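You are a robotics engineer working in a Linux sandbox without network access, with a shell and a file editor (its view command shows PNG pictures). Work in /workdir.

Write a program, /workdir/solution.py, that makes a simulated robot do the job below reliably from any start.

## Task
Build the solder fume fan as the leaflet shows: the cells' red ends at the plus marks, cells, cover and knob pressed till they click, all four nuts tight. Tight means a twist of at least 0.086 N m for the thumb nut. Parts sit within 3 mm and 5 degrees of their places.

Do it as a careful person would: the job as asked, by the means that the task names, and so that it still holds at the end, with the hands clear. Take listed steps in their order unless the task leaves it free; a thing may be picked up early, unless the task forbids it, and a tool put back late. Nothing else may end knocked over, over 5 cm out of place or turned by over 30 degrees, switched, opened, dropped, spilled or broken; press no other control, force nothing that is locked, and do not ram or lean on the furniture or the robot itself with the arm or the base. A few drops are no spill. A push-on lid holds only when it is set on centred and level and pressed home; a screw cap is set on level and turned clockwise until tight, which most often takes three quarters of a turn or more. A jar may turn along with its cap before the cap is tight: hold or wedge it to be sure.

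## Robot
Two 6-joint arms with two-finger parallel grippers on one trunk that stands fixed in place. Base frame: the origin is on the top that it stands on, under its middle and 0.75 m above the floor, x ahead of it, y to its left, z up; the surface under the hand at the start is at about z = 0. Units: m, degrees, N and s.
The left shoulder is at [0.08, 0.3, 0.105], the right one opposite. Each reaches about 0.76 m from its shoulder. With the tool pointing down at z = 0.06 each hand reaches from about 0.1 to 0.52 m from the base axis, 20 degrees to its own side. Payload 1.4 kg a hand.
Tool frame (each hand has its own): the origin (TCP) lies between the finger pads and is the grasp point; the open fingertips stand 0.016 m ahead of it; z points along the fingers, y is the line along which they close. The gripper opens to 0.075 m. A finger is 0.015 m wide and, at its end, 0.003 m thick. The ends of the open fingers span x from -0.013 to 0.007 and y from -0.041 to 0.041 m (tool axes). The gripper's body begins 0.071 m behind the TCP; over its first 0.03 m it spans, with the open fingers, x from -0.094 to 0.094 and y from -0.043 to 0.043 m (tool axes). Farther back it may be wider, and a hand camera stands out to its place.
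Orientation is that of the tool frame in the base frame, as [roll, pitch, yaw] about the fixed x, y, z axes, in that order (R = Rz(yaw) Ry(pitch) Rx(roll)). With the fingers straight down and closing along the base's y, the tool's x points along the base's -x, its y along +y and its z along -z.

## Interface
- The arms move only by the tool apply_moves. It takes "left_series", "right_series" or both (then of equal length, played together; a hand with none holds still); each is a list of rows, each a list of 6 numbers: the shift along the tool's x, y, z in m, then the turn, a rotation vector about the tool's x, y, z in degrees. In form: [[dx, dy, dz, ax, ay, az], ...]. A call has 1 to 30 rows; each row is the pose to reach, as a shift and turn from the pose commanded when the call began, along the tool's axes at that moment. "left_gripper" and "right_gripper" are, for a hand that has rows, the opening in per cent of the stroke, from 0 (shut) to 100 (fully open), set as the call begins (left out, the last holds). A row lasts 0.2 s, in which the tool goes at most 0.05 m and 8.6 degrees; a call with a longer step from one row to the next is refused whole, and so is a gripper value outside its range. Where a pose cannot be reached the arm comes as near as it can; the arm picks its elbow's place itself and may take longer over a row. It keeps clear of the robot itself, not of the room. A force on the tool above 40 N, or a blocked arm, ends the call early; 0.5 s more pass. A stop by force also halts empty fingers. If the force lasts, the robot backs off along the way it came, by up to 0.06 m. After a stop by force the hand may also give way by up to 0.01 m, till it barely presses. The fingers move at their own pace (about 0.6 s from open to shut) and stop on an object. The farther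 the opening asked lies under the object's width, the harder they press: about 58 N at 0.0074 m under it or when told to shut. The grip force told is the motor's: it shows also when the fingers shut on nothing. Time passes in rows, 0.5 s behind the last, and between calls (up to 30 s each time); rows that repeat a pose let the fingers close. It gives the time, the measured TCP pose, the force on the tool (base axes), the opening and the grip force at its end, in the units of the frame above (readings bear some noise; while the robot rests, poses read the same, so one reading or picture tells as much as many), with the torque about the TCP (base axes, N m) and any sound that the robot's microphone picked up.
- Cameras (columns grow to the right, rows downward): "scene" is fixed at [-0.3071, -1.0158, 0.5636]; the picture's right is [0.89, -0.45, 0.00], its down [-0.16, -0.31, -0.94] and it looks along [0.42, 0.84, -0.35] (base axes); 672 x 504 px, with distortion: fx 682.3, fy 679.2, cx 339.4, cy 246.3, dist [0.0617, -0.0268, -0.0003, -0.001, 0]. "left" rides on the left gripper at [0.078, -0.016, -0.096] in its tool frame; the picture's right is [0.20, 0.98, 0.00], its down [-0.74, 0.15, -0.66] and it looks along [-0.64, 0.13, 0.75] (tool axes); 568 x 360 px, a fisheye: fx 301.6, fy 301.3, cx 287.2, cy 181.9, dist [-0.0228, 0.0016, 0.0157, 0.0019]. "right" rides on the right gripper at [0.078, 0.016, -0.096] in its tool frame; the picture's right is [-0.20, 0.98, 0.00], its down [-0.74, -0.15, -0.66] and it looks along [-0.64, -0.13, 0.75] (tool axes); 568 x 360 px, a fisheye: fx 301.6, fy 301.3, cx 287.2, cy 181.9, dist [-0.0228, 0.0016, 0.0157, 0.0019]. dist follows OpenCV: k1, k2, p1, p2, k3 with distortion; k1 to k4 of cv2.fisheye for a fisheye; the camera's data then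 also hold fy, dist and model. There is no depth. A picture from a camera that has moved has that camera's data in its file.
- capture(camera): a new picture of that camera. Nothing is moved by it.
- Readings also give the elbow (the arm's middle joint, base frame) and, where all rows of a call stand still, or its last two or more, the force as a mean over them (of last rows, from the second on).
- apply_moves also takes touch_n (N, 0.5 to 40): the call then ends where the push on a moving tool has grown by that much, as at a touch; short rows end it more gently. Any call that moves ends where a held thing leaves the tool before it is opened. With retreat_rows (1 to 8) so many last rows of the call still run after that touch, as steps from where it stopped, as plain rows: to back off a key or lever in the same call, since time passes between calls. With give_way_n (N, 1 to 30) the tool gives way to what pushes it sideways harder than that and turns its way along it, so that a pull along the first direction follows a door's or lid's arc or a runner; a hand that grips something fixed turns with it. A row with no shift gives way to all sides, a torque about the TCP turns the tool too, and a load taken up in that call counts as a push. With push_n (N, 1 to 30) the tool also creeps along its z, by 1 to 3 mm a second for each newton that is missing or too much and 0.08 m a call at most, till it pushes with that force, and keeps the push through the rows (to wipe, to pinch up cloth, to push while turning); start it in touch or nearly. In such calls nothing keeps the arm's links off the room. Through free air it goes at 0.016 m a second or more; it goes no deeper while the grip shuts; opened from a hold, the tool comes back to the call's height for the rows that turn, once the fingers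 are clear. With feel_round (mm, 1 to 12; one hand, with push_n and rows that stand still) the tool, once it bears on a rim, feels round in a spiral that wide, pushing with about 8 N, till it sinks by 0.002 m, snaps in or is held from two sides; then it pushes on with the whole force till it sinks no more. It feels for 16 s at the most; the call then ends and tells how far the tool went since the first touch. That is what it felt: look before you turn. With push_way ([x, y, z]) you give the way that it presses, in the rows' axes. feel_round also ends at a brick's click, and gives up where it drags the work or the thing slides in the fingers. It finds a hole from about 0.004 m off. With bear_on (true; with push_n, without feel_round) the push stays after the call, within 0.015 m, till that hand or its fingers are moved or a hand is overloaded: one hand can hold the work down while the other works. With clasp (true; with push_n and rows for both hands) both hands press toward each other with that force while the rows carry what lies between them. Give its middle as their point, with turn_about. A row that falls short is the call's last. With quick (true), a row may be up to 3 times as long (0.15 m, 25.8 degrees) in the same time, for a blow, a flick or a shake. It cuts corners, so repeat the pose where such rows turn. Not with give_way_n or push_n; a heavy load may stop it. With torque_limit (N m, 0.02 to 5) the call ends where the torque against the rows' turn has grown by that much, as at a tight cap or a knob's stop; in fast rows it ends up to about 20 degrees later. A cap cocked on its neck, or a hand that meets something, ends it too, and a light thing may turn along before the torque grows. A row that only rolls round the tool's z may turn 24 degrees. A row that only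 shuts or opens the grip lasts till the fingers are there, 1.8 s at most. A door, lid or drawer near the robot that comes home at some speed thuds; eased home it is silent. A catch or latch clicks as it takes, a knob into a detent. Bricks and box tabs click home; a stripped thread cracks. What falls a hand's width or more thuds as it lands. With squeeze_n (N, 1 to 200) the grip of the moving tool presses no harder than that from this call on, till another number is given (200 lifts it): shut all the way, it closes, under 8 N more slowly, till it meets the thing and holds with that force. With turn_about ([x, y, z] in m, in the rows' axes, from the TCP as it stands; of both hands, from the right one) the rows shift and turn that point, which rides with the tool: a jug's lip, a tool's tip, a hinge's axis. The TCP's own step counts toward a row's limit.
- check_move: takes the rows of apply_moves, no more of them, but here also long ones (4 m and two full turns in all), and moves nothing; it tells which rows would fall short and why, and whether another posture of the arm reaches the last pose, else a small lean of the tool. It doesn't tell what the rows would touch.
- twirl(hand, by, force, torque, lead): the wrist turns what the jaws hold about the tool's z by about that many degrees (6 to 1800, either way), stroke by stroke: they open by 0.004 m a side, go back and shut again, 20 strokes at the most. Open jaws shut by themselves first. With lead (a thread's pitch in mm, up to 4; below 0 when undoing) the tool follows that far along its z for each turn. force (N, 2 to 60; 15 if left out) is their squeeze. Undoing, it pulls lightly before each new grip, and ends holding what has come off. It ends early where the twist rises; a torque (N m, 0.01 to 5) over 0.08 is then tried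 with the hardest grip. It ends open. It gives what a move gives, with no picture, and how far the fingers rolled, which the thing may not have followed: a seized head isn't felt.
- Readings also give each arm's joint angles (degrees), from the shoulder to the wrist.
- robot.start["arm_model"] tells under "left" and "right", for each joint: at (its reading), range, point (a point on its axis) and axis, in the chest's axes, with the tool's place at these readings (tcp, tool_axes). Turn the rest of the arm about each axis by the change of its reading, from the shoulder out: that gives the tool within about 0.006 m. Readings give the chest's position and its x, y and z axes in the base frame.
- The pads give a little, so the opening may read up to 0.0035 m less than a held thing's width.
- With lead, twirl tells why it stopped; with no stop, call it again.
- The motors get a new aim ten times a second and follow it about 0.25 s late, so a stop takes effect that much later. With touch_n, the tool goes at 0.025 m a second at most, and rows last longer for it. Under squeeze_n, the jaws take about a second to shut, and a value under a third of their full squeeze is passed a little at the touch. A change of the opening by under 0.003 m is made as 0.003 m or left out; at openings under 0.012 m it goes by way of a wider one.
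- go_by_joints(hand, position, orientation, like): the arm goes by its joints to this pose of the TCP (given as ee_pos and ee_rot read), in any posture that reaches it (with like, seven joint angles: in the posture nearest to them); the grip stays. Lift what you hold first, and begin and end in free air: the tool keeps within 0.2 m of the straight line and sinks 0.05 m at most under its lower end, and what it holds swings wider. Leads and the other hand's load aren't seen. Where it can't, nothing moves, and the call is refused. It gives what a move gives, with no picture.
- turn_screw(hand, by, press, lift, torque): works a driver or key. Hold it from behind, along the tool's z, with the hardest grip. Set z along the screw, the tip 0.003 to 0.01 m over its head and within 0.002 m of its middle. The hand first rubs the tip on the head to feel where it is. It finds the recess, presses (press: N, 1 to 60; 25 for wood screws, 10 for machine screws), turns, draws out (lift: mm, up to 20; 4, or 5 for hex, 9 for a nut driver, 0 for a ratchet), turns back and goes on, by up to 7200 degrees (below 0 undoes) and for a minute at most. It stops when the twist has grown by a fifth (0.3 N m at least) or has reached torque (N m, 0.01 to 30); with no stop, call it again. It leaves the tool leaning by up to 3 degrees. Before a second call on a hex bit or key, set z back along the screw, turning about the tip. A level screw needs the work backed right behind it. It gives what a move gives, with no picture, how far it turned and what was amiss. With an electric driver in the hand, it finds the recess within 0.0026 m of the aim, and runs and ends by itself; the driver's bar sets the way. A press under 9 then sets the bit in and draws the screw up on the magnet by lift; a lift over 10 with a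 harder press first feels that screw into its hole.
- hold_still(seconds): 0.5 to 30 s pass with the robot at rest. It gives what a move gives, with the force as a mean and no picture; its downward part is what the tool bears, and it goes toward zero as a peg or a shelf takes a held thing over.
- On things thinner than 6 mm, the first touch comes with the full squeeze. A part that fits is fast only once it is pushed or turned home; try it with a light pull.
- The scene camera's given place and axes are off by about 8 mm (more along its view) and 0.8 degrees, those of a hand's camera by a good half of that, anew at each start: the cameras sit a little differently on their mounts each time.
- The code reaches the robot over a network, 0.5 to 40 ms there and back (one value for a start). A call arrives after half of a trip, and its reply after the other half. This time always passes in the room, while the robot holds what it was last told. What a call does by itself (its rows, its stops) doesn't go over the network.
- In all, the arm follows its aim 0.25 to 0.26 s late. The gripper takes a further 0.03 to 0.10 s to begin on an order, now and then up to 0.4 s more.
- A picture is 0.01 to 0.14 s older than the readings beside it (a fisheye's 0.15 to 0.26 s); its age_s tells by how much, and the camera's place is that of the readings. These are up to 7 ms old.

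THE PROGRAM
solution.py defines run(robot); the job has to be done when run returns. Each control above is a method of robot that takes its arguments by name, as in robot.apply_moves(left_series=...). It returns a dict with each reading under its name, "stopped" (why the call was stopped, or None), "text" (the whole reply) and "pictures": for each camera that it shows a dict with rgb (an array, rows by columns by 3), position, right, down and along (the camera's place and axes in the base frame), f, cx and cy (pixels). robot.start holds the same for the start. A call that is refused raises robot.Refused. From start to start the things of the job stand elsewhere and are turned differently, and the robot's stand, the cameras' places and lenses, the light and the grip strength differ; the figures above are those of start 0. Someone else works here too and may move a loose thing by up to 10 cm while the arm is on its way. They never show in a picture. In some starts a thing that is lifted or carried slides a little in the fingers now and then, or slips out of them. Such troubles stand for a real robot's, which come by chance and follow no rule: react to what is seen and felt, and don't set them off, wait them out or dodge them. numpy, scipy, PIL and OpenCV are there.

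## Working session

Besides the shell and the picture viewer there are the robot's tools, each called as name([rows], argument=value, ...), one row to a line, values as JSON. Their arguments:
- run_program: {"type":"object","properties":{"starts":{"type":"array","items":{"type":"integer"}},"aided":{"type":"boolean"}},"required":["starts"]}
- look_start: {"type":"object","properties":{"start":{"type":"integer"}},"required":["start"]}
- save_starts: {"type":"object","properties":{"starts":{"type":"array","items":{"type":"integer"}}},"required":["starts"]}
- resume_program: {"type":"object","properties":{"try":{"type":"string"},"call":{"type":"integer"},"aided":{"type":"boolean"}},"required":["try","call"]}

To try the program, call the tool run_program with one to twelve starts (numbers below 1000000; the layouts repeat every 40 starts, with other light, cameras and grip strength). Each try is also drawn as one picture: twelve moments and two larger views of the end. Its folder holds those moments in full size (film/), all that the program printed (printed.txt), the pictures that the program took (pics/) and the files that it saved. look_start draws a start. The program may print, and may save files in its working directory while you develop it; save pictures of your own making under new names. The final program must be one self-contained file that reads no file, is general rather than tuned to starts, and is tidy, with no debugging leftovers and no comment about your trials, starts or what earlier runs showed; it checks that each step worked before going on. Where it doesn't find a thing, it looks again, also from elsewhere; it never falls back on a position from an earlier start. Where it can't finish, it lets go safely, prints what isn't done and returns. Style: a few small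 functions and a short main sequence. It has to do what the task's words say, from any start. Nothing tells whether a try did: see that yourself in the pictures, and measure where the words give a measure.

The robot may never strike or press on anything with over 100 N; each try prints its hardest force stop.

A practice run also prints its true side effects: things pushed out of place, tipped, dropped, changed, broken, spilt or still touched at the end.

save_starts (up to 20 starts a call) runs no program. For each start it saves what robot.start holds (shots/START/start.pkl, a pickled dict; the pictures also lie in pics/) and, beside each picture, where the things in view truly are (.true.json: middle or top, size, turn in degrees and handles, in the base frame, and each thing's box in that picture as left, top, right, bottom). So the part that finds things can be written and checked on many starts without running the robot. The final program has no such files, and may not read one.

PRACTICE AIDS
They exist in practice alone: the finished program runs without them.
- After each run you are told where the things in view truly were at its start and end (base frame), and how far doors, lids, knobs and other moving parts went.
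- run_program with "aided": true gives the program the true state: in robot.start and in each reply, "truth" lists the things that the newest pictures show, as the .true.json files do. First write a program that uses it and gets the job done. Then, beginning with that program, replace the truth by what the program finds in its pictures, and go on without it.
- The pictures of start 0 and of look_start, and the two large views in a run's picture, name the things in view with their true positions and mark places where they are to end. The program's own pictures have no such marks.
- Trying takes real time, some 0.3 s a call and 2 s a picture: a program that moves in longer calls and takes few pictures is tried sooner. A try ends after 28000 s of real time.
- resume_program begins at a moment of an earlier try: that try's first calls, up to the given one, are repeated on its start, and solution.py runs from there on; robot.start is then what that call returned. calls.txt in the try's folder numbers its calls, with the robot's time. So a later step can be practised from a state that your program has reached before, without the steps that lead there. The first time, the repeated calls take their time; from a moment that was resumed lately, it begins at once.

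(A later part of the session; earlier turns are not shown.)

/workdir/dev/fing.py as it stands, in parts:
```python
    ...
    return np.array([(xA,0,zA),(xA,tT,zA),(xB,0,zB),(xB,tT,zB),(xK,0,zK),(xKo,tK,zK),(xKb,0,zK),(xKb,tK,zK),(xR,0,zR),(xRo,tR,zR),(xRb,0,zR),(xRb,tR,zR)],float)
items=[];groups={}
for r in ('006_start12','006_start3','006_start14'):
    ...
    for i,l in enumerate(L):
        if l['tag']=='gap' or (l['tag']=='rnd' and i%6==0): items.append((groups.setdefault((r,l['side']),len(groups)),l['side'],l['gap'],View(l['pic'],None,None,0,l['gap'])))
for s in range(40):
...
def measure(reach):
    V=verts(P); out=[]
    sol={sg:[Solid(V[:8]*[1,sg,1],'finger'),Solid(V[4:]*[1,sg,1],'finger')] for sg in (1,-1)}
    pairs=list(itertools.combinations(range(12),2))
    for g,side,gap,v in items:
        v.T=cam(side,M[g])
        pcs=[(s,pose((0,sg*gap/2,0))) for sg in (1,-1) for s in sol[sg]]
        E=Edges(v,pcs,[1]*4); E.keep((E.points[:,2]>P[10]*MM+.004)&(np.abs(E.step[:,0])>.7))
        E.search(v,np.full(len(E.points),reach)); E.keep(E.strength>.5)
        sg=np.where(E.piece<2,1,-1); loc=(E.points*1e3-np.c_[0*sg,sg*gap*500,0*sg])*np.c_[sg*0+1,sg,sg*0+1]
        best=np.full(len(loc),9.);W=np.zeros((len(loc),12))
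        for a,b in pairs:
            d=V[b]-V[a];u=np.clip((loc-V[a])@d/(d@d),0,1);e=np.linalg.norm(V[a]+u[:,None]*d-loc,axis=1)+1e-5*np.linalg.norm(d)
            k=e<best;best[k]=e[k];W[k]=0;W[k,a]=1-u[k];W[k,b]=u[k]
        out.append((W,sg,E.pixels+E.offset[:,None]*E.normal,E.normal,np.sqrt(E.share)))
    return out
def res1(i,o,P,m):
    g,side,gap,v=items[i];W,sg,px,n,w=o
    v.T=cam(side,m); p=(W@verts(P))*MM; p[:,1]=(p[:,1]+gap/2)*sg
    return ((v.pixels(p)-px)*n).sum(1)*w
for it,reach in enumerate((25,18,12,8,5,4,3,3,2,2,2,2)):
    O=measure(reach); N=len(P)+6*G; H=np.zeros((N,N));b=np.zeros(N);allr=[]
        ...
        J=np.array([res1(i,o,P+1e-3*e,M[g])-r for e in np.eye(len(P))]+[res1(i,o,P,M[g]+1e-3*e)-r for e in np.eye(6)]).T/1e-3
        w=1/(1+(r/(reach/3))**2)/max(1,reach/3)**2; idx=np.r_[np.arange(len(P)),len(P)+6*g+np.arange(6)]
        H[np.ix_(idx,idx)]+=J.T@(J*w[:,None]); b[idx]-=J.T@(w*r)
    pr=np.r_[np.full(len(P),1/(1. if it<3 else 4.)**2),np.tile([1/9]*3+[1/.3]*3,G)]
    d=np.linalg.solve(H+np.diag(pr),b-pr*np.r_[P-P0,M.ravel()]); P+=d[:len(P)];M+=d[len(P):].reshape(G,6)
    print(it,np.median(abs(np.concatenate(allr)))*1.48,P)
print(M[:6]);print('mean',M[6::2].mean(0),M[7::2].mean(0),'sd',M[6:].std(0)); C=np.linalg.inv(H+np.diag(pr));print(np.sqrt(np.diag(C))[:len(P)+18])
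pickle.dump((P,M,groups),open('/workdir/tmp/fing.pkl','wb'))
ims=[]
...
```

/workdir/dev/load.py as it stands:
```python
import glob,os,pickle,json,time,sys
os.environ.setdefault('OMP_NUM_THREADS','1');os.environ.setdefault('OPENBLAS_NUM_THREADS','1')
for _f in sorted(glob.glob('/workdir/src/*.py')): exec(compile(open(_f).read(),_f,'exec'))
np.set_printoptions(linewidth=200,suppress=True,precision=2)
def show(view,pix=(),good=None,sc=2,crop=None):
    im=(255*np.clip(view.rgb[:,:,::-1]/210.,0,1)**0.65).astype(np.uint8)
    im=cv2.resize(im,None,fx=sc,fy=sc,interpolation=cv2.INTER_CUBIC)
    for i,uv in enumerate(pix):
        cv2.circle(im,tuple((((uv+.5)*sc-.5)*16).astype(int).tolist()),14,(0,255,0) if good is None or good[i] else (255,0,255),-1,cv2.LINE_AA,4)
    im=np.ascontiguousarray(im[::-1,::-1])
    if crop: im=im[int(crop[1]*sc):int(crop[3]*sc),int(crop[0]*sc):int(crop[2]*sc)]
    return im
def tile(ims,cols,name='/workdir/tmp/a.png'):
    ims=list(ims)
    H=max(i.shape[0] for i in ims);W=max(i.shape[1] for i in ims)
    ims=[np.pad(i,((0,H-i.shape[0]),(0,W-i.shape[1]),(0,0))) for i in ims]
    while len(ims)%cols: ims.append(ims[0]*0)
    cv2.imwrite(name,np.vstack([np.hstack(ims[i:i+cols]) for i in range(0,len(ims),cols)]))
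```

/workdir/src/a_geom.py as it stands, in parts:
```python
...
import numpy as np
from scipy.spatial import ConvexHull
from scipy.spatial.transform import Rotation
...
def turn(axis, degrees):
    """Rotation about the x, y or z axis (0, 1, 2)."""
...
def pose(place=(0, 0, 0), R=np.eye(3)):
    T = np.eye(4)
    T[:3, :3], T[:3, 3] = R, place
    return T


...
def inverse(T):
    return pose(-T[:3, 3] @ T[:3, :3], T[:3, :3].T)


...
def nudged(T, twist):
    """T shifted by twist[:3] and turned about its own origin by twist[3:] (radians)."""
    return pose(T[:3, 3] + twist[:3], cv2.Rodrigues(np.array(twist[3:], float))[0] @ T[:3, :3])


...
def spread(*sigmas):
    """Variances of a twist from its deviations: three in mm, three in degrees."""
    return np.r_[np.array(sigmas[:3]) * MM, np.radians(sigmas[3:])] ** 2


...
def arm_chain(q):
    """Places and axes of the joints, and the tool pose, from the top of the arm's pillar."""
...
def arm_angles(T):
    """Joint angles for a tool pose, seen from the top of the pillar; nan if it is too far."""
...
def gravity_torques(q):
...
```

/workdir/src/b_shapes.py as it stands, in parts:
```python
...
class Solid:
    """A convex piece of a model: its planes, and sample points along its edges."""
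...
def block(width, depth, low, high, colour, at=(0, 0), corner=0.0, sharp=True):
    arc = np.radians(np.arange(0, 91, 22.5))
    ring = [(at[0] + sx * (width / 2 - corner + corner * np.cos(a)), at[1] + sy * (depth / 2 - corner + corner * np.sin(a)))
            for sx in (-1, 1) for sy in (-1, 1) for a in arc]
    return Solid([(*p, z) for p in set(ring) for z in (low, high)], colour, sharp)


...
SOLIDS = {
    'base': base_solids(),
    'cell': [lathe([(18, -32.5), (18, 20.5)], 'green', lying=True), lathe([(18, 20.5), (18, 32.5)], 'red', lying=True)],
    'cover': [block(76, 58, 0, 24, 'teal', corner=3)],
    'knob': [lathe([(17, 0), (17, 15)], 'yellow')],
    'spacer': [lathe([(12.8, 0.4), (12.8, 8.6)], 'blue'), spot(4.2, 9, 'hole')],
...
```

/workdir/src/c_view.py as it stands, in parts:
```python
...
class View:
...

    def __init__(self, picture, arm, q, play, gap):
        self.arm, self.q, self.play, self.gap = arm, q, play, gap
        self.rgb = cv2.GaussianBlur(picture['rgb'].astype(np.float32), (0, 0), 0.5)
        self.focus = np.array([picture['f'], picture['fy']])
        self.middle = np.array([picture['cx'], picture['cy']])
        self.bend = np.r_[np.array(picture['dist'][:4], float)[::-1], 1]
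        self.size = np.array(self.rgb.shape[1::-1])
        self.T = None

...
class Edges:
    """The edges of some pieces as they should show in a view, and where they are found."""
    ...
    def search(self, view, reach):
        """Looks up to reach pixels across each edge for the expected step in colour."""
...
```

View /workdir/tmp/a.png

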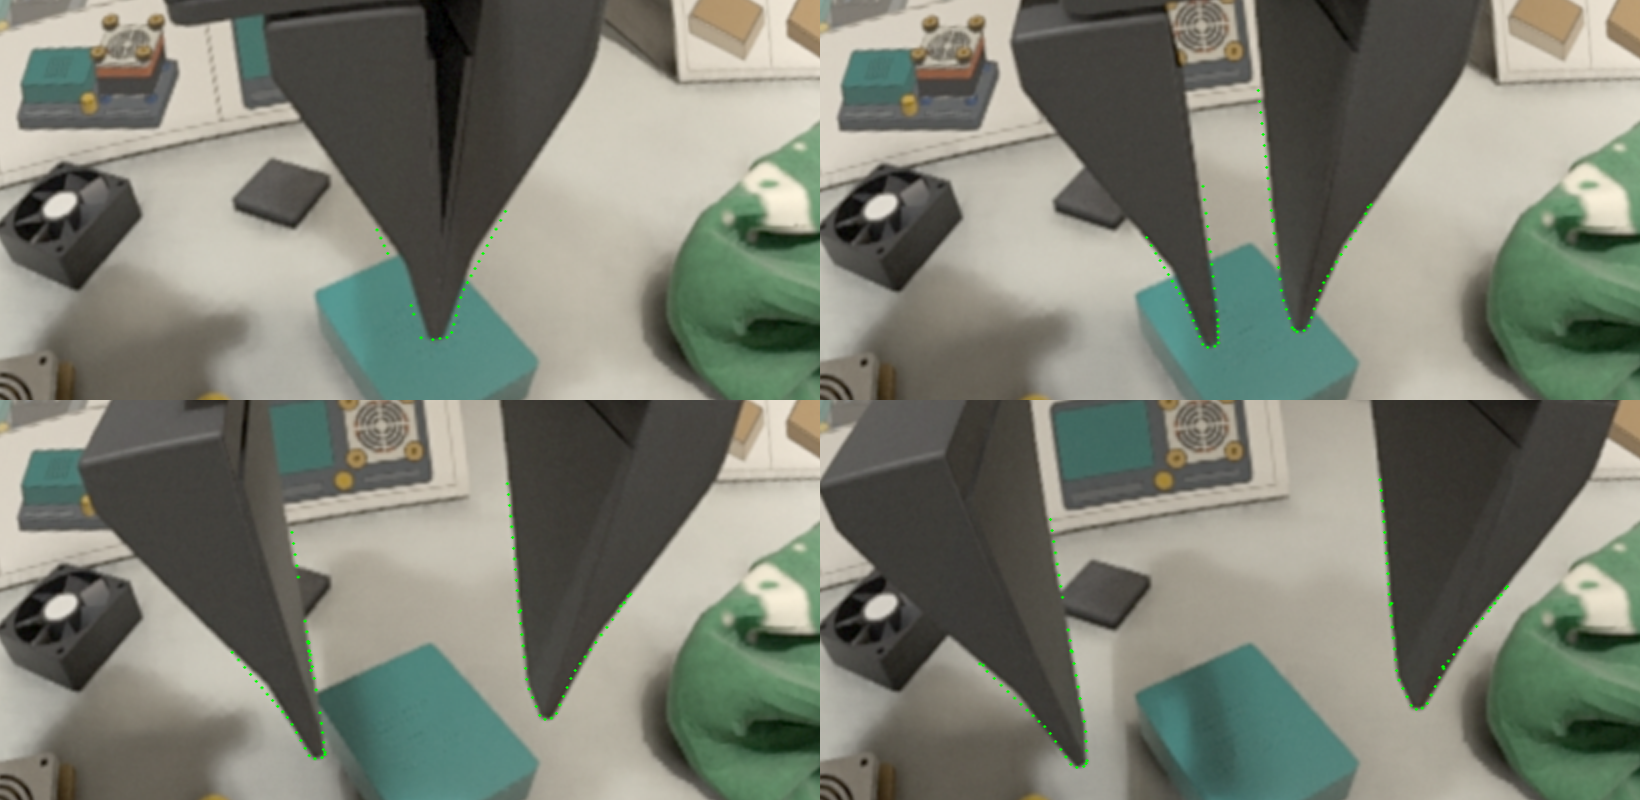

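```bash
cd /workdir/dev; python3 - <<'E'
s=open('fing.py').read()
a=s.index('# xA zA');b=s.index('items=[]')
s=s[:a]+'''V0=np.array([(6,0,15.5),(6,3,15.5),(-4,0,15.5),(-4,3,15.5),(7,0,0),(7,5,0),(-17,0,0),(-17,5,0),(10,1,-40),(10,18,-40),(-45,1,-40),(-45,18,-40)],float)
P0=np.r_[V0.ravel(),0,0]
SIG=np.r_[np.array([(3,3,2)]*3+[(.3,.3,.3)]+[(3,3,2),(3,3,5),(3,3,.2),(.1,.1,.1)]+[(5,5,.1)]*3+[(.1,.1,.1)]).ravel(),3,3]
def verts(P): return P[:36].reshape(12,3)
def half(P,gap): return gap/2+MM*(P[36]*(1-gap/.075)+P[37]*4*gap/.075*(1-gap/.075))
'''+s[b:]
s=s.replace('pose((0,sg*gap/2,0))','pose((0,sg*half(P,gap),0))').replace('sg*gap*500','sg*half(P,gap)*1e3').replace('p[:,1]+gap/2','p[:,1]+half(P,gap)').replace('P[10]*MM+.004','-.037')
s=s.replace('np.full(len(P),1/(1. if it<3 else 4.)**2)','1/(SIG*(.3 if it<3 else 1))**2').replace("*1.48,P)","*1.48,P[36:])").replace("print(M[:6]);","print(verts(P),[t[2] for t in items[:25]]);print(M[:6]);").replace("(25,18,12,8,5,4,3,3,2,2,2,2)","(25,18,12,8,6,5,4,3,3,3,2,2,2,2)")
open('fing.py','w').write(s)
E
python3 fing.py
```

```text
0 7.401259709516724 [-0.09  0.64]
1 1.6666331933434606 [-0.04  0.6 ]
2 0.8355893434336549 [0.04 0.47]
3 0.5104062992870247 [0.29 0.4 ]
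4 0.32368324527970765 [0.47 0.33]
5 0.2740589842163033 [0.6  0.33]
6 0.2669848806915112 [0.81 0.21]
7 0.29518487430636725 [1.01 0.15]
8 0.2945999326741676 [1.16 0.12]
9 0.3115536381210769 [1.21 0.11]
10 0.28933516952982086 [1.32 0.09]
11 0.26646061414428807 [1.36 0.08]
12 0.26422473220381815 [1.4  0.08]
13 0.2599165600059345 [1.43 0.08]
[[  7.7   -1.24  11.25]
 [  9.15   1.23  10.71]
 [ -1.4   -1.33  11.11]
 [ -4.08   2.34  15.37]
 [ 10.44  -1.89   8.27]
 [  9.34   3.89  -5.46]
 [-11.1   -1.57   0.22]
 [-17.     5.    -0.  ]
 [  7.96   0.37 -40.  ]
 [  9.42  14.81 -40.  ]
 [-47.23   0.77 -40.  ]
 [-45.    18.   -40.  ]] [0.075, 0.075, 0.075, 0.075, 0.075, 0.075, 0.075, 0.075, 0.075, 0.0, 0.0099, 0.013, 0.0169, 0.026, 0.0391, 0.049, 0.058, 0.0671, 0.075, 0.075, 0.075, 0.075, 0.075, 0.075, 0.075]
[[-1.76  0.98 -0.38  0.2   0.05 -0.36]
 [-1.15  3.41  1.27 -0.24 -0.1  -0.4 ]
 [-2.82 -0.85 -3.2  -0.22  0.41 -0.43]
 [-5.54  2.7   3.2  -0.43  0.02  0.22]
 [-9.45  4.38  9.34  0.31 -0.55 -0.29]
 [ 0.17  0.19 -2.37 -0.28  0.06 -0.18]]
mean [ 0.96  0.76 -0.96 -0.04 -0.02 -0.06] [-0.68 -0.48  0.19 -0.04 -0.02 -0.08] sd [3.78 2.37 3.42 0.23 0.2  0.25]
[0.49 0.18 0.4  0.43 0.15 0.31 0.48 0.14 0.3  0.3  0.19 0.3  0.42 0.13 0.3  0.42 0.17 0.35 0.5  0.13 0.19 0.1  0.1  0.1  1.04 0.18 0.1  0.42 0.24 0.1  0.63 0.15 0.1  0.1  0.1  0.1  0.14 0.03 0.36
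 0.21 0.37 0.07 0.14 0.07 0.41 0.55 0.41 0.16 0.18 0.17 0.37 0.21 0.38 0.07 0.14 0.07]
```

View /workdir/tmp/a.png

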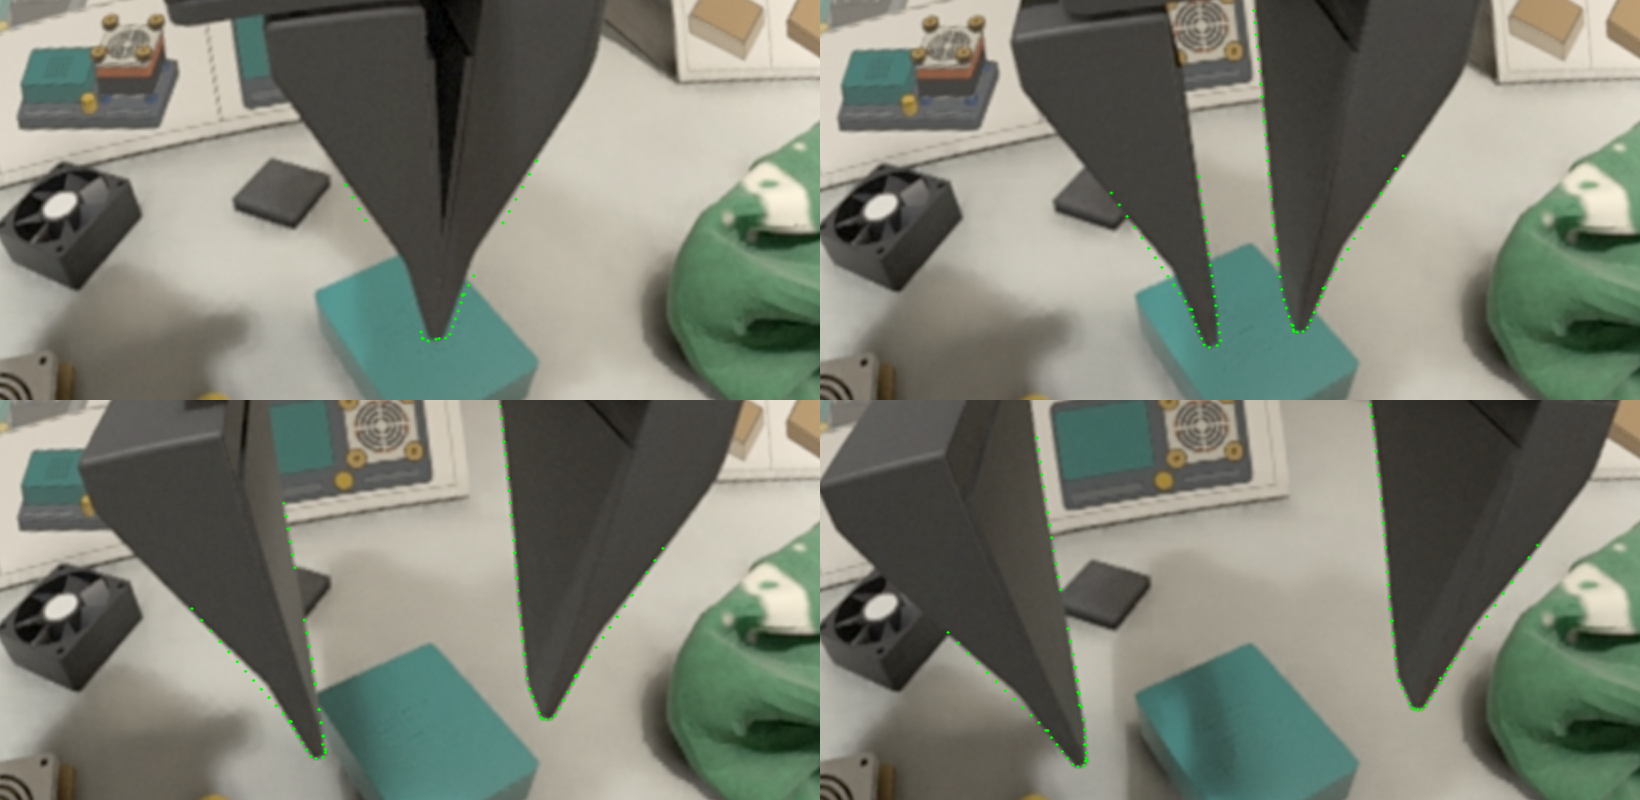

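```bash
cd /workdir/dev; python3 - <<'E'
s=open('fing.py').read()
a=s.index('V0=np.array');b=s.index('items=[]')
s=s[:a]+'''# xA yA zA tA | xB yB zB | zK xKo yKo | xR yR | xRo yRo | xRb yRb | bend
P0=np.array([6,0,15.5,2.5,-4,0,15.5, -4,7,4.5, 8,1, 9,15, -47,1, 0,0.])
SIG=np.array([3,2,2,1,3,2,2, 4,3,2, 4,3, 4,3, 4,3, 2,1])
def verts(P):
    xA,yA,zA,tA,xB,yB,zB,zK,xKo,yKo,xR,yR,xRo,yRo,xRb,yRb,bx,by=P
    A=np.array([xA,yA,zA]);B=np.array([xB,yB,zB]);R=np.array([xR,yR,-40]);Rb=np.array([xRb,yRb,-40])
    K=A+(R-A)*(zK-zA)/(-40-zA);Kb=B+(Rb-B)*(zK-zB)/(-40-zB)+[bx,by,0]
    return np.array([A,A+[0,tA,0],B,B+[0,tA,0],K,(xKo,yKo,zK),Kb,Kb+[0,3,0],R,(xRo,yRo,-40),Rb,Rb+[0,10,0]])
def half(P,gap): return gap/2
'''+s[b:]
s=s.replace("P[36:])","P)").replace(",[t[2] for t in items[:25]]","")
open('fing.py','w').write(s)
E
python3 fing.py | tail -26
```

```text
8 0.32436028291894753 [  6.91  -0.43  13.83   3.23  -4.93  -0.11  14.69  -3.92   5.07   6.51   5.72   2.4    7.01  18.23 -55.42   2.81   1.44  -0.93]
9 0.3211354869252852 [  6.92  -0.44  13.8    3.24  -4.91  -0.12  14.67  -3.77   5.02   6.52   5.68   2.41   6.99  18.24 -55.43   2.82   1.4   -0.92]
10 0.3137628863986614 [  7.01  -0.43  13.88   3.23  -4.81  -0.11  14.8   -3.44   4.94   6.59   5.73   2.42   7.15  18.15 -55.36   2.79   1.22  -0.88]
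11 0.3040980213734332 [  7.02  -0.43  13.9    3.26  -4.8   -0.1   14.84  -3.14   4.86   6.57   6.06   2.46   7.23  18.07 -55.28   2.77   1.12  -0.85]
12 0.2950314472388919 [  7.01  -0.43  13.95   3.26  -4.86  -0.06  14.96  -3.11   4.84   6.59   5.84   2.4    7.31  18.01 -55.33   2.78   1.29  -0.9 ]
13 0.2963492773403205 [  7.01  -0.43  13.95   3.26  -4.86  -0.06  14.98  -3.05   4.82   6.58   5.68   2.38   7.35  17.97 -55.27   2.77   1.29  -0.9 ]
[[  7.01  -0.43  13.95]
 [  7.01   2.83  13.95]
 [ -4.86  -0.06  14.98]
 [ -4.86   3.2   14.98]
 [  6.59   0.46  -3.05]
 [  4.82   6.58  -3.05]
 [-20.11  -0.03  -3.05]
 [-20.11   2.97  -3.05]
 [  5.68   2.38 -40.  ]
 [  7.35  17.97 -40.  ]
 [-55.27   2.77 -40.  ]
 [-55.27  12.77 -40.  ]]
[[-1.78  2.54  0.18  0.51 -0.05 -0.14]
 [-0.98  2.56  1.68 -0.41 -0.2  -0.45]
 [-2.77  0.68 -2.57  0.11  0.24 -0.2 ]
 [-5.6   2.04  3.58 -0.55 -0.03  0.25]
 [-9.73  5.97 10.4   0.63 -0.7  -0.08]
 [ 0.44 -0.58 -2.09 -0.41 -0.05 -0.15]]
mean [ 1.22  0.05 -0.69 -0.16 -0.09 -0.02] [-0.49  0.15  0.42  0.02 -0.09 -0.13] sd [3.97 2.41 3.56 0.26 0.2  0.25]
[0.34 0.04 0.34 0.04 0.38 0.06 0.38 0.35 0.34 0.07 0.94 0.12 0.34 0.16 0.51 0.07 0.23 0.05 0.36 0.19 0.38 0.07 0.13 0.06 0.39 0.52 0.41 0.14 0.16 0.17 0.36 0.19 0.37 0.07 0.12 0.06]
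```

View /workdir/tmp/a.png

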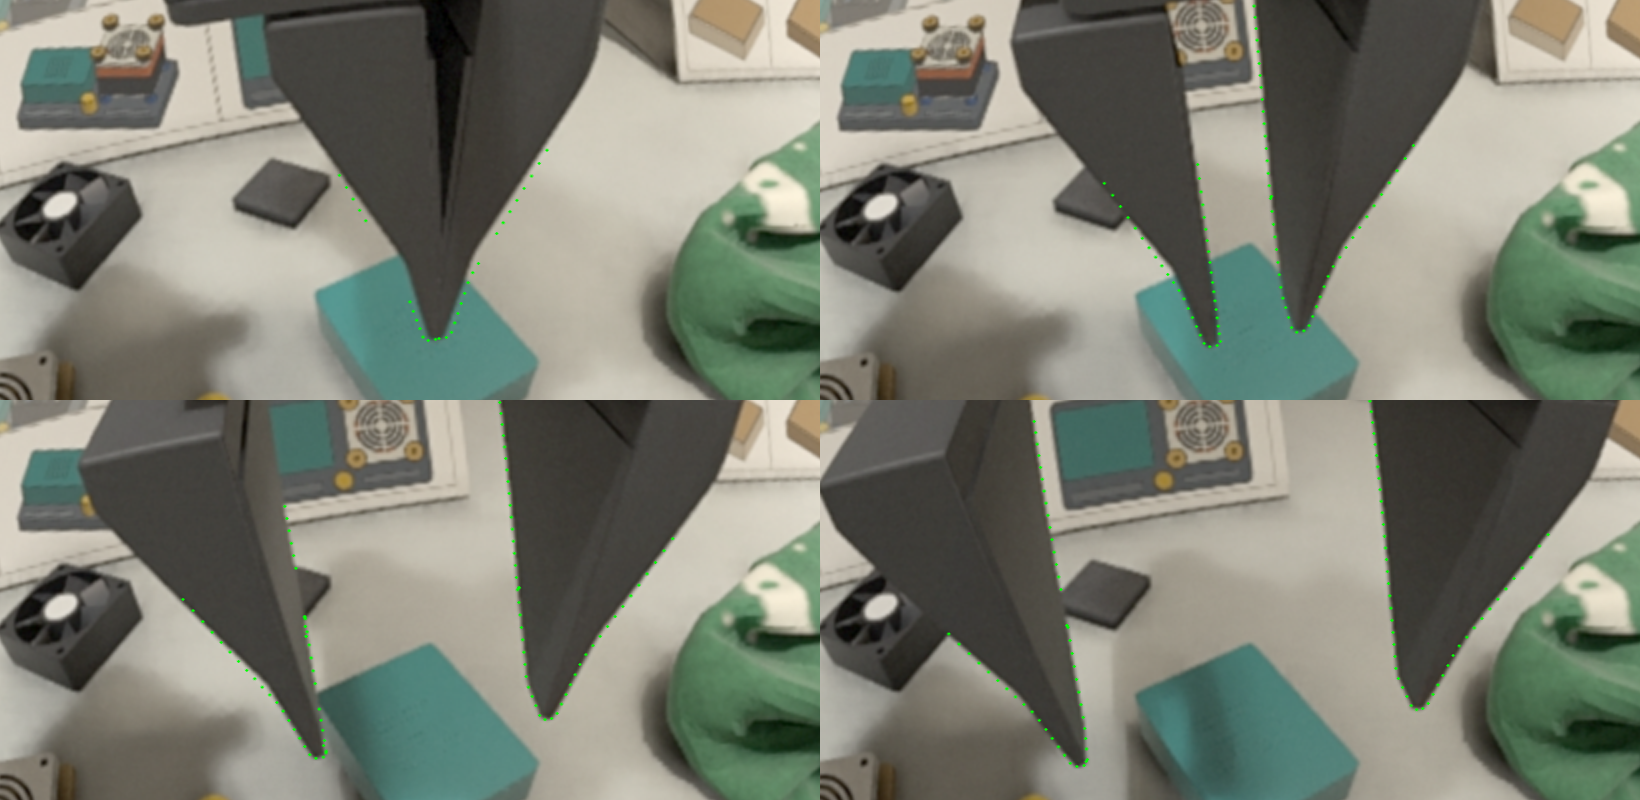

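```bash
cd /workdir/dev; python3 - <<'E'
s=open('fing.py').read()
s=s.replace("P0=np.array([6,0,15.5,2.5,-4,0,15.5, -4,7,4.5, 8,1, 9,15, -47,1, 0,0.])","P0=np.array([7,0,14.5,2.2,-4,0,15.5, -6,12,4., 20,1.5, 21,13, -53,2, 0,0.])")
s=s.replace("/max(1,reach/3)**2;","/max(1,reach/3)**2*(1 if items[i][2]>.074 else 8);")
s=s.replace("(25,18,12,8,6,5,4,3,3,3,2,2,2,2)","(25,18,12,10,8,8,8,6,6,6,5,4,3,3,3,2,2,2,2)")
open('fing.py','w').write(s)
E
python3 fing.py | tail -23
```

```text
16 0.2927632791062455 [  6.5   -0.37  14.04   3.23  -5.77  -0.06  14.48  -8.39   5.61   7.05   6.34   2.36   6.63  18.97 -55.25   2.86   1.71  -0.9 ]
17 0.28839191853581236 [  6.5   -0.38  14.05   3.23  -5.79  -0.05  14.48  -8.46   5.62   7.07   6.33   2.36   6.64  18.97 -55.24   2.86   1.7   -0.89]
18 0.28587840737830206 [  6.5   -0.38  14.06   3.23  -5.8   -0.06  14.47  -8.55   5.63   7.09   6.31   2.35   6.63  18.99 -55.23   2.85   1.69  -0.89]
[[  6.5   -0.38  14.06]
 [  6.5    2.86  14.06]
 [ -5.8   -0.06  14.47]
 [ -5.8    3.18  14.47]
 [  6.42   0.77  -8.55]
 [  5.63   7.09  -8.55]
 [-25.     0.29  -8.55]
 [-25.     3.29  -8.55]
 [  6.31   2.35 -40.  ]
 [  6.63  18.99 -40.  ]
 [-55.23   2.85 -40.  ]
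 [-55.23  12.85 -40.  ]]
[[-1.45  2.48  0.39  0.48 -0.38 -0.16]
 [-0.7   2.26  1.78 -0.5  -0.49 -0.51]
 [-2.41  0.68 -2.41  0.09 -0.1  -0.19]
 [-5.37  1.83  3.73 -0.62 -0.33  0.2 ]
 [-9.4   5.9  10.85  0.65 -1.12 -0.12]
 [ 0.7  -0.6  -2.06 -0.41 -0.33 -0.15]]
mean [ 1.41 -0.19 -0.64 -0.23 -0.33 -0.07] [-0.3   0.27  0.45  0.06 -0.31 -0.1 ] sd [4.   2.48 3.59 0.29 0.21 0.24]
[0.34 0.02 0.33 0.02 0.35 0.03 0.34 0.33 0.33 0.03 0.46 0.05 0.33 0.14 0.48 0.05 0.15 0.03 0.33 0.08 0.33 0.03 0.08 0.03 0.38 0.49 0.4  0.13 0.15 0.16 0.33 0.08 0.33 0.03 0.08 0.03]
```

View /workdir/tmp/a.png

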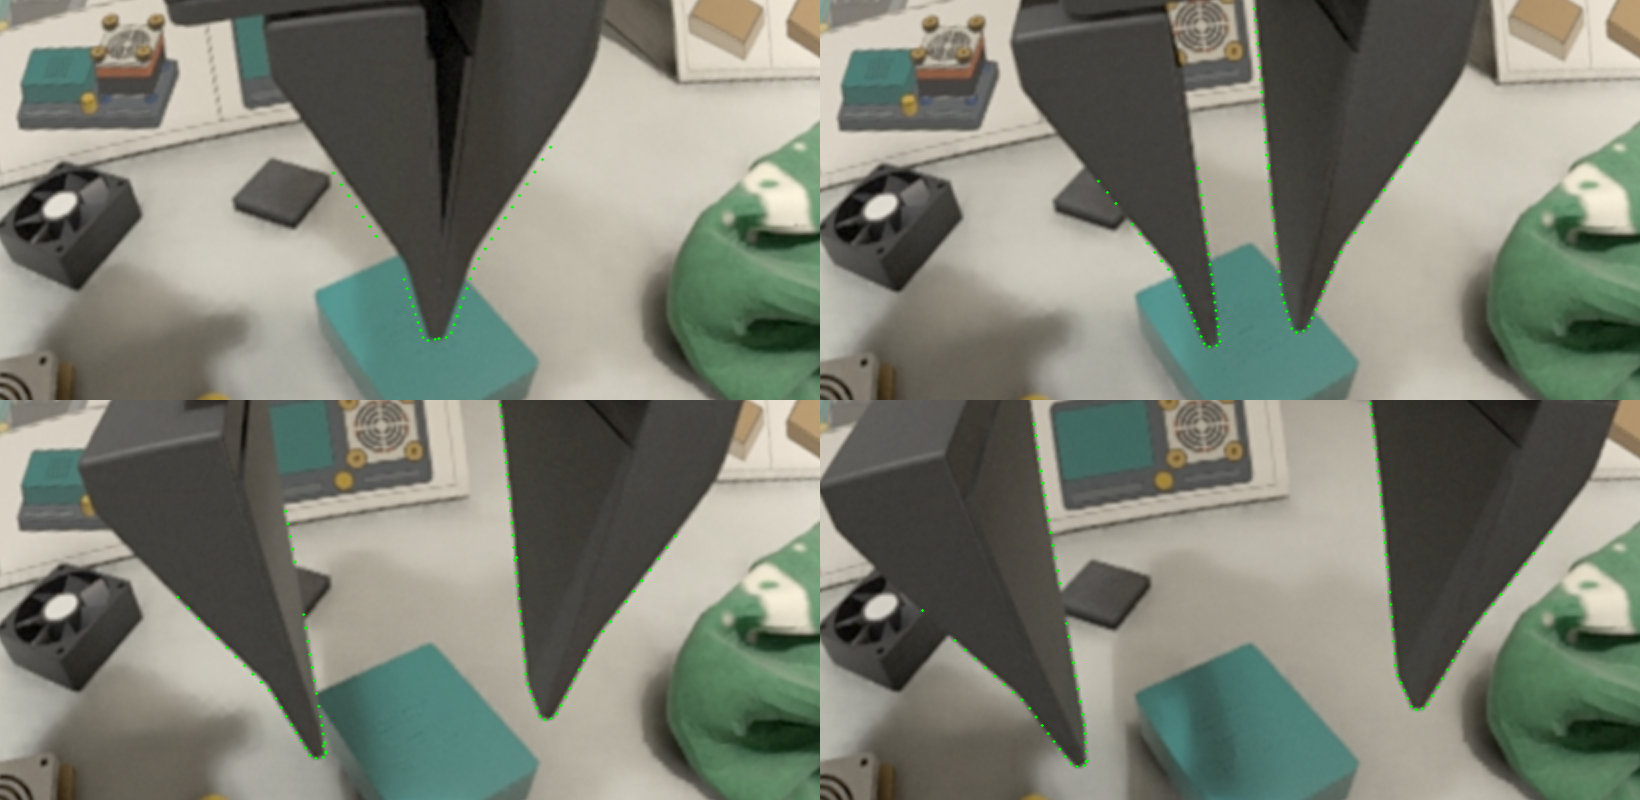

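```bash
cd /workdir/dev; python3 - <<'E'
s=open('fing.py').read()
s=s.replace("P0=np.array([7,0,14.5,2.2,-4,0,15.5, -6,12,4., 20,1.5, 21,13, -53,2, 0,0.])","P0=np.array([6.5,-.4,14.5,3.2,-5.8,0,15, -8.5,6,7., 6.5,2.3, 6.5,19, -55,2.8, 1.7,-.9])")
s=s.replace("if l['tag']=='gap' or","if (l['tag']=='gap' and l['gap']>.005) or")
s=s.replace("(25,18,12,10,8,8,8,6,6,6,5,4,3,3,3,2,2,2,2)","(25,18,12,10,8,6,5,4,3,3,3,2,2,2,2)")
s=s.replace("pickle.dump((P","print('sd left',M[6::2].std(0),'right',M[7::2].std(0),abs(M[6:]).max(0));print(np.corrcoef(M[6:].T));pickle.dump((P")
open('fing.py','w').write(s)
E
python3 fing.py | tail -28
```

```text
14 0.2538075758701556 [  6.15  -0.35  14.33   3.23  -6.35  -0.02  14.5  -10.12   5.63   7.42   6.18   2.34   6.25  19.23 -55.53   2.87   1.65  -0.84]
[[  6.15  -0.35  14.33]
 [  6.15   2.88  14.33]
 [ -6.35  -0.02  14.5 ]
 [ -6.35   3.22  14.5 ]
 [  6.16   0.86 -10.12]
 [  5.63   7.42 -10.12]
 [-26.91   0.45 -10.12]
 [-26.91   3.45 -10.12]
 [  6.18   2.34 -40.  ]
 [  6.25  19.23 -40.  ]
 [-55.53   2.87 -40.  ]
 [-55.53  12.87 -40.  ]]
[[-1.75  2.47  0.22  0.46 -0.3  -0.15]
 [-1.05  2.18  1.76 -0.51 -0.4  -0.54]
 [-2.7   0.67 -2.62  0.07 -0.01 -0.19]
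 [-5.66  1.78  3.69 -0.62 -0.27  0.18]
 [-9.69  5.88 10.65  0.61 -1.03 -0.12]
 [ 0.36 -0.62 -2.12 -0.39 -0.25 -0.17]]
mean [ 1.14 -0.21 -0.66 -0.21 -0.28 -0.08] [-0.58  0.29  0.42  0.05 -0.27 -0.09] sd [4.   2.49 3.61 0.29 0.22 0.23]
[0.34 0.02 0.33 0.02 0.35 0.03 0.34 0.33 0.33 0.03 0.45 0.05 0.33 0.14 0.48 0.05 0.16 0.04 0.33 0.08 0.33 0.03 0.08 0.03 0.38 0.49 0.4  0.13 0.15 0.16 0.33 0.08 0.33 0.03 0.08 0.03]
sd left [3.82 2.66 3.07 0.25 0.21 0.25] right [3.99 2.28 4.01 0.26 0.23 0.22] [9.81 6.17 9.69 0.64 0.73 0.69]
[[ 1.   -0.08 -0.48 -0.05  0.13  0.18]
 [-0.08  1.   -0.03 -0.08 -0.1  -0.41]
 [-0.48 -0.03  1.    0.03  0.15 -0.04]
 [-0.05 -0.08  0.03  1.    0.06 -0.41]
 [ 0.13 -0.1   0.15  0.06  1.   -0.01]
 [ 0.18 -0.41 -0.04 -0.41 -0.01  1.  ]]
```

```bash
cd /workdir; cat >> src/b_shapes.py <<'E'
FINGER_TIP = 16.0
FINGER_RINGS = [  # corners of a finger's cross sections, from its tip up
    [(6.5, -0.35, 14.7), (6.5, 2.9, 14.7), (-6, 0, 14.9), (-6, 3.2, 14.9)],
    [(6.4, 0.86, -9.8), (5.9, 7.42, -9.8), (-26.7, 0.45, -9.6), (-26.7, 6, -9.6)],
    [(6.3, 2.34, -39.7), (6.3, 19.23, -39.7), (-55.4, 2.87, -39.4), (-55.4, 16, -39.4)],
    [(8, 2.4, -53), (8, 26, -53), (-68, 3, -53), (-68, 26, -53)],
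    [(8, 2.4, -72), (8, 26, -72), (-90, 3, -72), (-90, 26, -72)]]
FINGERS = {side: [Solid(np.array(FINGER_RINGS[k] + FINGER_RINGS[k + 1]) * (1, side, 1), 'finger', sharp=k < 2) for k in range(4)]
           for side in (1, -1)}
PALM = block(102, 90, -110, -60, 'finger', (-43, 0), sharp=False)


E
cat > src/d_belief.py <<'E'
# ---------------------------------------------------------------- what is known

RESTING = (0.15, 0.15, 0.15)  # deviations of height, roll and pitch for what lies flat


class Belief:
    """One Gaussian over the errors of both arms and the places of all things."""

    def __init__(self):
        self.x, self.P = np.zeros(0), np.zeros((0, 0))

    def add(self, mean, variances):
        self.x, self.P = np.r_[self.x, mean], block_diag(self.P, np.diag(variances))
        return slice(len(self.x) - len(mean), len(self.x))

    def loosen(self, block, variances, keep=1.0):
        self.x[block] *= keep
        self.P[block] *= keep
        self.P[:, block] *= keep
        self.P[block, block] += np.diag(variances)

    def weigh(self, J, weights, residuals):
        """The step and the covariance that some measurements lead to."""
        P = np.linalg.solve(np.eye(len(self.x)) + self.P @ (J.T * weights @ J), self.P)
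        return P @ (J.T @ (weights * residuals)), (P + P.T) / 2


class Frame:
    """An uncertain pose, which rides on a parent frame or stands in the room."""

    def __init__(self, belief, parent=None, anchor=np.eye(4), variances=np.zeros(6)):
        self.belief, self.block = belief, belief.add(np.zeros(6), variances)
        self.parent, self.anchor = parent, anchor

    def put(self, parent, anchor, variances):
        self.parent, self.anchor = parent, anchor
        self.belief.loosen(self.block, variances, keep=0)

    @property
    def local(self):
        return nudged(self.anchor, self.belief.x[self.block])

    @property
    def T(self):
        return self.parent.T @ self.local if self.parent else self.local

    def jacobian(self):
        """How the frame's twist in the room follows from the belief's state."""
        J, R = np.zeros((6, len(self.belief.x))), np.eye(3)
        if self.parent:
            J, T = self.parent.jacobian(), self.parent.T
            R = T[:3, :3]
            J[:3] += np.cross(J[3:].T, R @ self.local[:3, 3]).T
        J[:, self.block] += block_diag(R, R)
        return J


class Thing(Frame):
    def __init__(self, belief, kind):
        super().__init__(belief)
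        self.kind, self.solids, self.known = kind, SOLIDS[kind], False

    def put(self, parent, anchor, variances):
        super().put(parent, anchor, variances)
        self.known = True

    def pieces(self):
        T = self.T
        return [(solid, T) for solid in self.solids]


class Tool:
    """The true pose of a hand: the read joint angles and a model of their errors."""
    ERRORS = np.array(  # mean and deviation: offsets, gains, sag per N m, play of the first joint
        [(0, 1.5), (0, 1.5), (0, 1.5), (0, 3), (0, 1.5), (0, 3)] + [(0, 0.4)] * 6
        + [(0.05, 0.05), (0.1, 0.08), (1, 0.4), (0.5, 0.4), (-0.09, 0.03)])
    SLACK = spread(0.4, 0.4, 0.4, 0.1, 0.1, 0.1)

    def __init__(self, belief, pillar, mount):
        self.belief, self.pillar = belief, pillar
        self.errors = belief.add(self.ERRORS[:, 0], self.ERRORS[:, 1] ** 2)
        self.foot = Frame(belief, None, pose(pillar, turn(1, -0.8)), spread(12, 8, 8, 0.5, 0.6, 0.1))
        self.slack = belief.add(np.zeros(6), self.SLACK)
        self.camera = Frame(belief, self, mount, spread(4, 2.5, 4, 0.3, 0.3, 0.3))
        self.q, self.play, self.gap, self.seen_at, self.memo = np.zeros(6), 0.0, 0.075, None, (None,)

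    def terms(self, q):
        return np.c_[np.eye(6), np.diag((q - (0, 25, 80, 75, 0, 0)) / 50),
                     np.diag(np.r_[0, gravity_torques(q), 0])[:, 1:5], np.eye(6)[0] * self.play]

    def chain(self):
        key = (self.q.tobytes(), self.play, self.belief.x[self.errors].tobytes())
        if key != self.memo[0]:
            terms = self.terms(self.q)
            self.memo = key, terms, *arm_chain(self.q + terms @ self.belief.x[self.errors])
        return self.memo[1:]

    @property
    def T(self):
        return nudged(self.foot.T @ self.chain()[-1], self.belief.x[self.slack])

    def jacobian(self):
        terms, places, axes, T = self.chain()
        J, R = self.foot.jacobian(), self.foot.T[:3, :3]
        J[:3] += np.cross(J[3:].T, R @ T[:3, 3]).T
        J[:, self.errors] = np.radians(np.r_[R @ np.cross(axes, T[:3, 3] - places).T, R @ axes.T]) @ terms
        J[:, self.slack] = np.eye(6)
        return J

    def angles_for(self, T):
        """The readings at which the hand truly has this pose."""
        q = true = arm_angles(inverse(self.foot.T) @ nudged(T, -self.belief.x[self.slack]))
        for _ in range(2):
            q = true - self.terms(q) @ self.belief.x[self.errors]
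        return q

    def arrive(self, q, play, gap):
        """Takes new readings over; the unmodelled slack fades with the way gone."""
        keep = np.exp(-np.abs(q - self.q).sum() / 60)
        self.belief.loosen(self.slack, self.SLACK * (1 - keep ** 2), keep)
        self.q, self.play, self.gap = q, play, gap

    def pieces(self):
        T = self.T
        return [(solid, T @ pose((0, side * self.gap / 2, 0))) for side in FINGERS for solid in FINGERS[side]] + [(PALM, T)]


def edge_terms(view, owners, wanted):
    """The edges that should show of the wanted owners, their owners' numbers and their Jacobian."""
    view.T = view.tool.camera.T
    pieces = [(k, piece) for k, owner in enumerate(owners) for piece in owner.pieces()]
    edges = Edges(view, [piece for _, piece in pieces], [owners[k] in wanted and piece[0].sharp for k, piece in pieces])
    owner = np.array([k for k, _ in pieces])[edges.piece]
    gradient = edges.gradient(view)

    def moved_by(frame, chosen):
        return np.c_[gradient[chosen], np.cross(edges.points[chosen] - frame.T[:3, 3], gradient[chosen])] @ frame.jacobian()

    J = -moved_by(view.tool.camera, owner >= 0)
    for k in set(owner):
        J[owner == k] += moved_by(owners[k], owner == k)
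    return edges, owner, J


def fit_view(belief, view, things, wanted):
    """Fits the wanted things to a picture. Gives the new covariance and, for each, how well and how much it shows."""
    owners = [view.tool] + [thing for thing in things if thing.known]
    prior, P, narrow = belief.x.copy(), belief.P, 1.0
    for _ in range(12):
        edges, owner, J = edge_terms(view, owners, [view.tool] + wanted)
        reach = np.clip(np.minimum(2.5 * np.sqrt(np.abs(J @ belief.P * J).sum(1)), 30) * narrow, 2, 30)
        edges.search(view, reach)
        noise = np.maximum(reach / 3, 0.8)
        weights = edges.share * edges.strength / (noise ** 2 + 2 * edges.offset ** 2)
        step, P = belief.weigh(J, weights, edges.offset + J @ (belief.x - prior))
        moved = np.abs(J @ (prior + step - belief.x)).max()
        belief.x, narrow = prior + step, narrow * 0.68
        if reach.max() < 2.5 and moved < 0.5:
            break
    found = edges.share * edges.strength * (np.abs(edges.offset) < 1.3)
    shown = {o: edges.share[owner == k].sum() for k, o in enumerate(owners)}
    return P, {o: (found[owner == k].sum() / (shown[o] + 1e-6), shown[o]) for k, o in enumerate(owners)}


def observe(belief, view, things, wanted):
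    """Takes a picture into the belief. Gives the wanted things that showed where they should."""
    view.tool.arrive(view.q, view.play, view.gap)
    prior = belief.x.copy()
    while True:
        P, scores = fit_view(belief, view, things, wanted)
        good = [thing for thing in wanted if scores[thing][0] > 0.45]
        if all(thing in good or scores[thing][1] < 1 for thing in wanted):
            belief.P, view.T, view.scores = P, view.tool.camera.T, scores
            return good
        belief.x, wanted = prior.copy(), good


E
sed -i 's/^from scipy.spatial import ConvexHull/from scipy.linalg import block_diag\nfrom scipy.spatial import ConvexHull/' src/a_geom.py
sed -i 's/def __init__(self, picture, arm, q, play, gap):/def __init__(self, picture, tool):/; s/self.arm, self.q, self.play, self.gap = arm, q, play, gap/self.tool, self.q, self.play, self.gap = tool, tool.q, tool.play, tool.gap/' src/c_view.py
python3 - <<'E'
import pickle,json
L=pickle.load(open('/workdir/runs/006_start12/log.pkl','rb'))
print(L[0]['truth'] if not isinstance(L[0]['truth'],dict) else L[0]['truth'].keys())
E
head -20 dev/ba.py
```

```text
[{'name': 'fume fan base', 'centre': [0.25, 0.022, 0.037], 'size': [0.162, 0.092, 0.073], 'yaw': -89.0, 'tilt': 0, 'foot_top_z': [0.0, 0.073]}, {'name': 'rubber spacer', 'centre': [0.125, 0.036, 0.005], 'size': [0.013, 0.013, 0.009], 'yaw': 34.0, 'tilt': 0, 'foot_top_z': [0.0, 0.009]}, {'name': 'rubber spacer', 'centre': [0.139, -0.242, 0.005], 'size': [0.013, 0.013, 0.009], 'yaw': 142.0, 'tilt': 0, 'foot_top_z': [0.0, 0.009]}, {'name': 'rubber spacer', 'centre': [0.124, -0.074, 0.005], 'size': [0.013, 0.013, 0.009], 'yaw': 170.0, 'tilt': 0, 'foot_top_z': [0.0, 0.009]}, {'name': 'rubber spacer', 'centre': [0.163, 0.016, 0.005], 'size': [0.013, 0.013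, 0.009], 'yaw': -48.0, 'tilt': 0, 'foot_top_z': [0.0, 0.009]}, {'name': 'square fan', 'centre': [0.473, 0.045, 0.013], 'size': [0.06, 0.06, 0.025], 'yaw': 54.0, 'tilt': 0, 'foot_top_z': [0.0, 0.025]}, {'name': 'filter frame', 'centre': [0.246, -0.178, 0.006], 'size': [0.06, 0.06, 0.012], 'yaw': 103.0, 'tilt': 0, 'foot_top_z': [0.0, 0.012]}, {'name': 'carbon filter', 'centre': [0.471, -0.074, 0.005], 'size': [0.039, 0.039, 0.009], 'yaw': 141.0, 'tilt': 0, 'foot_top_z': [0.0, 0.01]}, {'name': 'fan guard', 'centre': [0.353, 0.069, 0.016], 'size': [0.06, 0.06, 0.005], 'yaw': -90.0, 'tilt': 0, 'foot_top_z': [0.013, 0.018]}, {'name': 'round cell', 'centre': [0.335, 0.167, 0.014], 'size': [0.065, 0.018, 0.018], 'yaw': -90.0, 'tilt': 0, 'foot_top_z': [0.005, 0.023]}, {'name': 'round cell', 'centre': [0.373, 0.167, 0.014], 'size': [0.065, 0.018, 0.018], 'yaw': 90.0, 'tilt': 0, 'foot_top_z': [0.005, 0.023]}, {'name': 'thumb nut', 'centre': [0.137, 0.151, 0.006], 'size': [0.017, 0.017, 0.012], 'yaw': -145.0, 'tilt': 0, 'foot_top_z': [0.0, 0.012]}, {'name': 'thumb nut', 'centre': [0.188, 0.2, 0.006], 'size': [0.017, 0.017, 0.012], 'yaw': -43.0, 'tilt': 0, 'foot_top_z': [0.0, 0.012]}, {'name': 'thumb nut', 'centre': [0.163, 0.089, 0.006], 'size': [0.017, 0.017, 0.012], 'yaw': -59.0, 'tilt': 0, 'foot_top_z': [0.0, 0.012]}, {'name': 'thumb nut', 'centre': [0.237, 0.18, 0.006], 'size': [0.017, 0.017, 0.012], 'yaw': -138.0, 'tilt': 0, 'foot_top_z': [0.0, 0.012]}, {'name': 'cell cover', 'centre': [0.354, -0.116, 0.012], 'size': [0.076, 0.058, 0.024], 'yaw': -164.0, 'tilt': 0, 'foot_top_z': [0.0, 0.024]}]
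import sys;sys.path.insert(0,'/workdir/dev')
from fit0 import *
import pickle,json,time,re,os
import scipy.sparse as sp, scipy.sparse.linalg as spl
# group: [kind,w,h,r,cx,cy,z0,z1,col, copies(offsets)]
Z=[(0,0)]; Q=[(25,25),(-25,25),(-25,-25),(25,-25)]; CY=[(0,15.5),(0,-15.5)]
G={'fume fan base':dict(slab=['r',162,92,7,0,0,0,15.3,'slab',Z],floor=['r',71,53,0,-40,8,15,17,'black',Z],
   wallp=['r',1.5,53,0,-5.2,8,17,29,'black',Z],wallm=['r',1.5,53,0,-74.8,8,17,29,'black',Z],
   plusA=['r',13.6,13.6,0,-15.5,23.5,17.1,17.15,'red',Z],plusB=['r',13.6,13.6,0,-15.5,-7.5,17.1,17.15,'red',Z],
   minus=['r',8.5,4,0,-64,10.5,17.1,17.15,'white',CY],
   slot=['r',38,2.6,0,43,8,15.4,15.45,'slot',[(0,6*k) for k in range(-3,4)]],
   rod0=['d',3.5,3.5,0,68,33,15,73,'steel',Z],rod1=['d',3.5,3.5,0,18,33,15,73,'steel',Z],rod2=['d',3.5,3.5,0,18,-17,15,73,'steel',Z],rod3=['d',3.5,3.5,0,68,-17,15,73,'steel',Z],
   washer=['d',10,10,0,4,-34,15,16.5,'steel',Z],shaft=['d',6,6,0,4,-34,16.5,27,'steel',Z]),
 'rubber spacer':dict(body=['d',12,12,0,0,0,0,9,'blue',Z],hole=['d',4.3,4.3,0,0,0,9.1,9.15,'hole',Z]),
 'thumb nut':dict(body=['d',16,16,0,0,0,4,12,'brass',Z],collar=['d',9,9,0,0,0,0,4,'brass',Z],hole=['d',3.8,3.8,0,0,0,12.1,12.15,'hole',Z]),
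 'square fan':dict(body=['r',60,60,3,0,0,0,25,'black',Z],label=['d',21,21,0,0,0,25.1,25.15,'white',Z]),
 'filter frame':dict(body=['r',60,60,3,0,0,0,12,'orange',Z],hole=['d',4.4,4.4,0,0,0,12.1,12.15,'hole',Q]),
 'carbon filter':dict(body=['r',39,39,0,0,0,0,9.5,'black',Z]),
 'fan guard':dict(body=['r',60,60,3,0,0,13,18,'white',Z],hole=['d',4.4,4.4,0,0,0,18.1,18.15,'hole',Q]),
 'cell cover':dict(body=['r',76,58,3,0,0,0,24,'teal',Z])}
```

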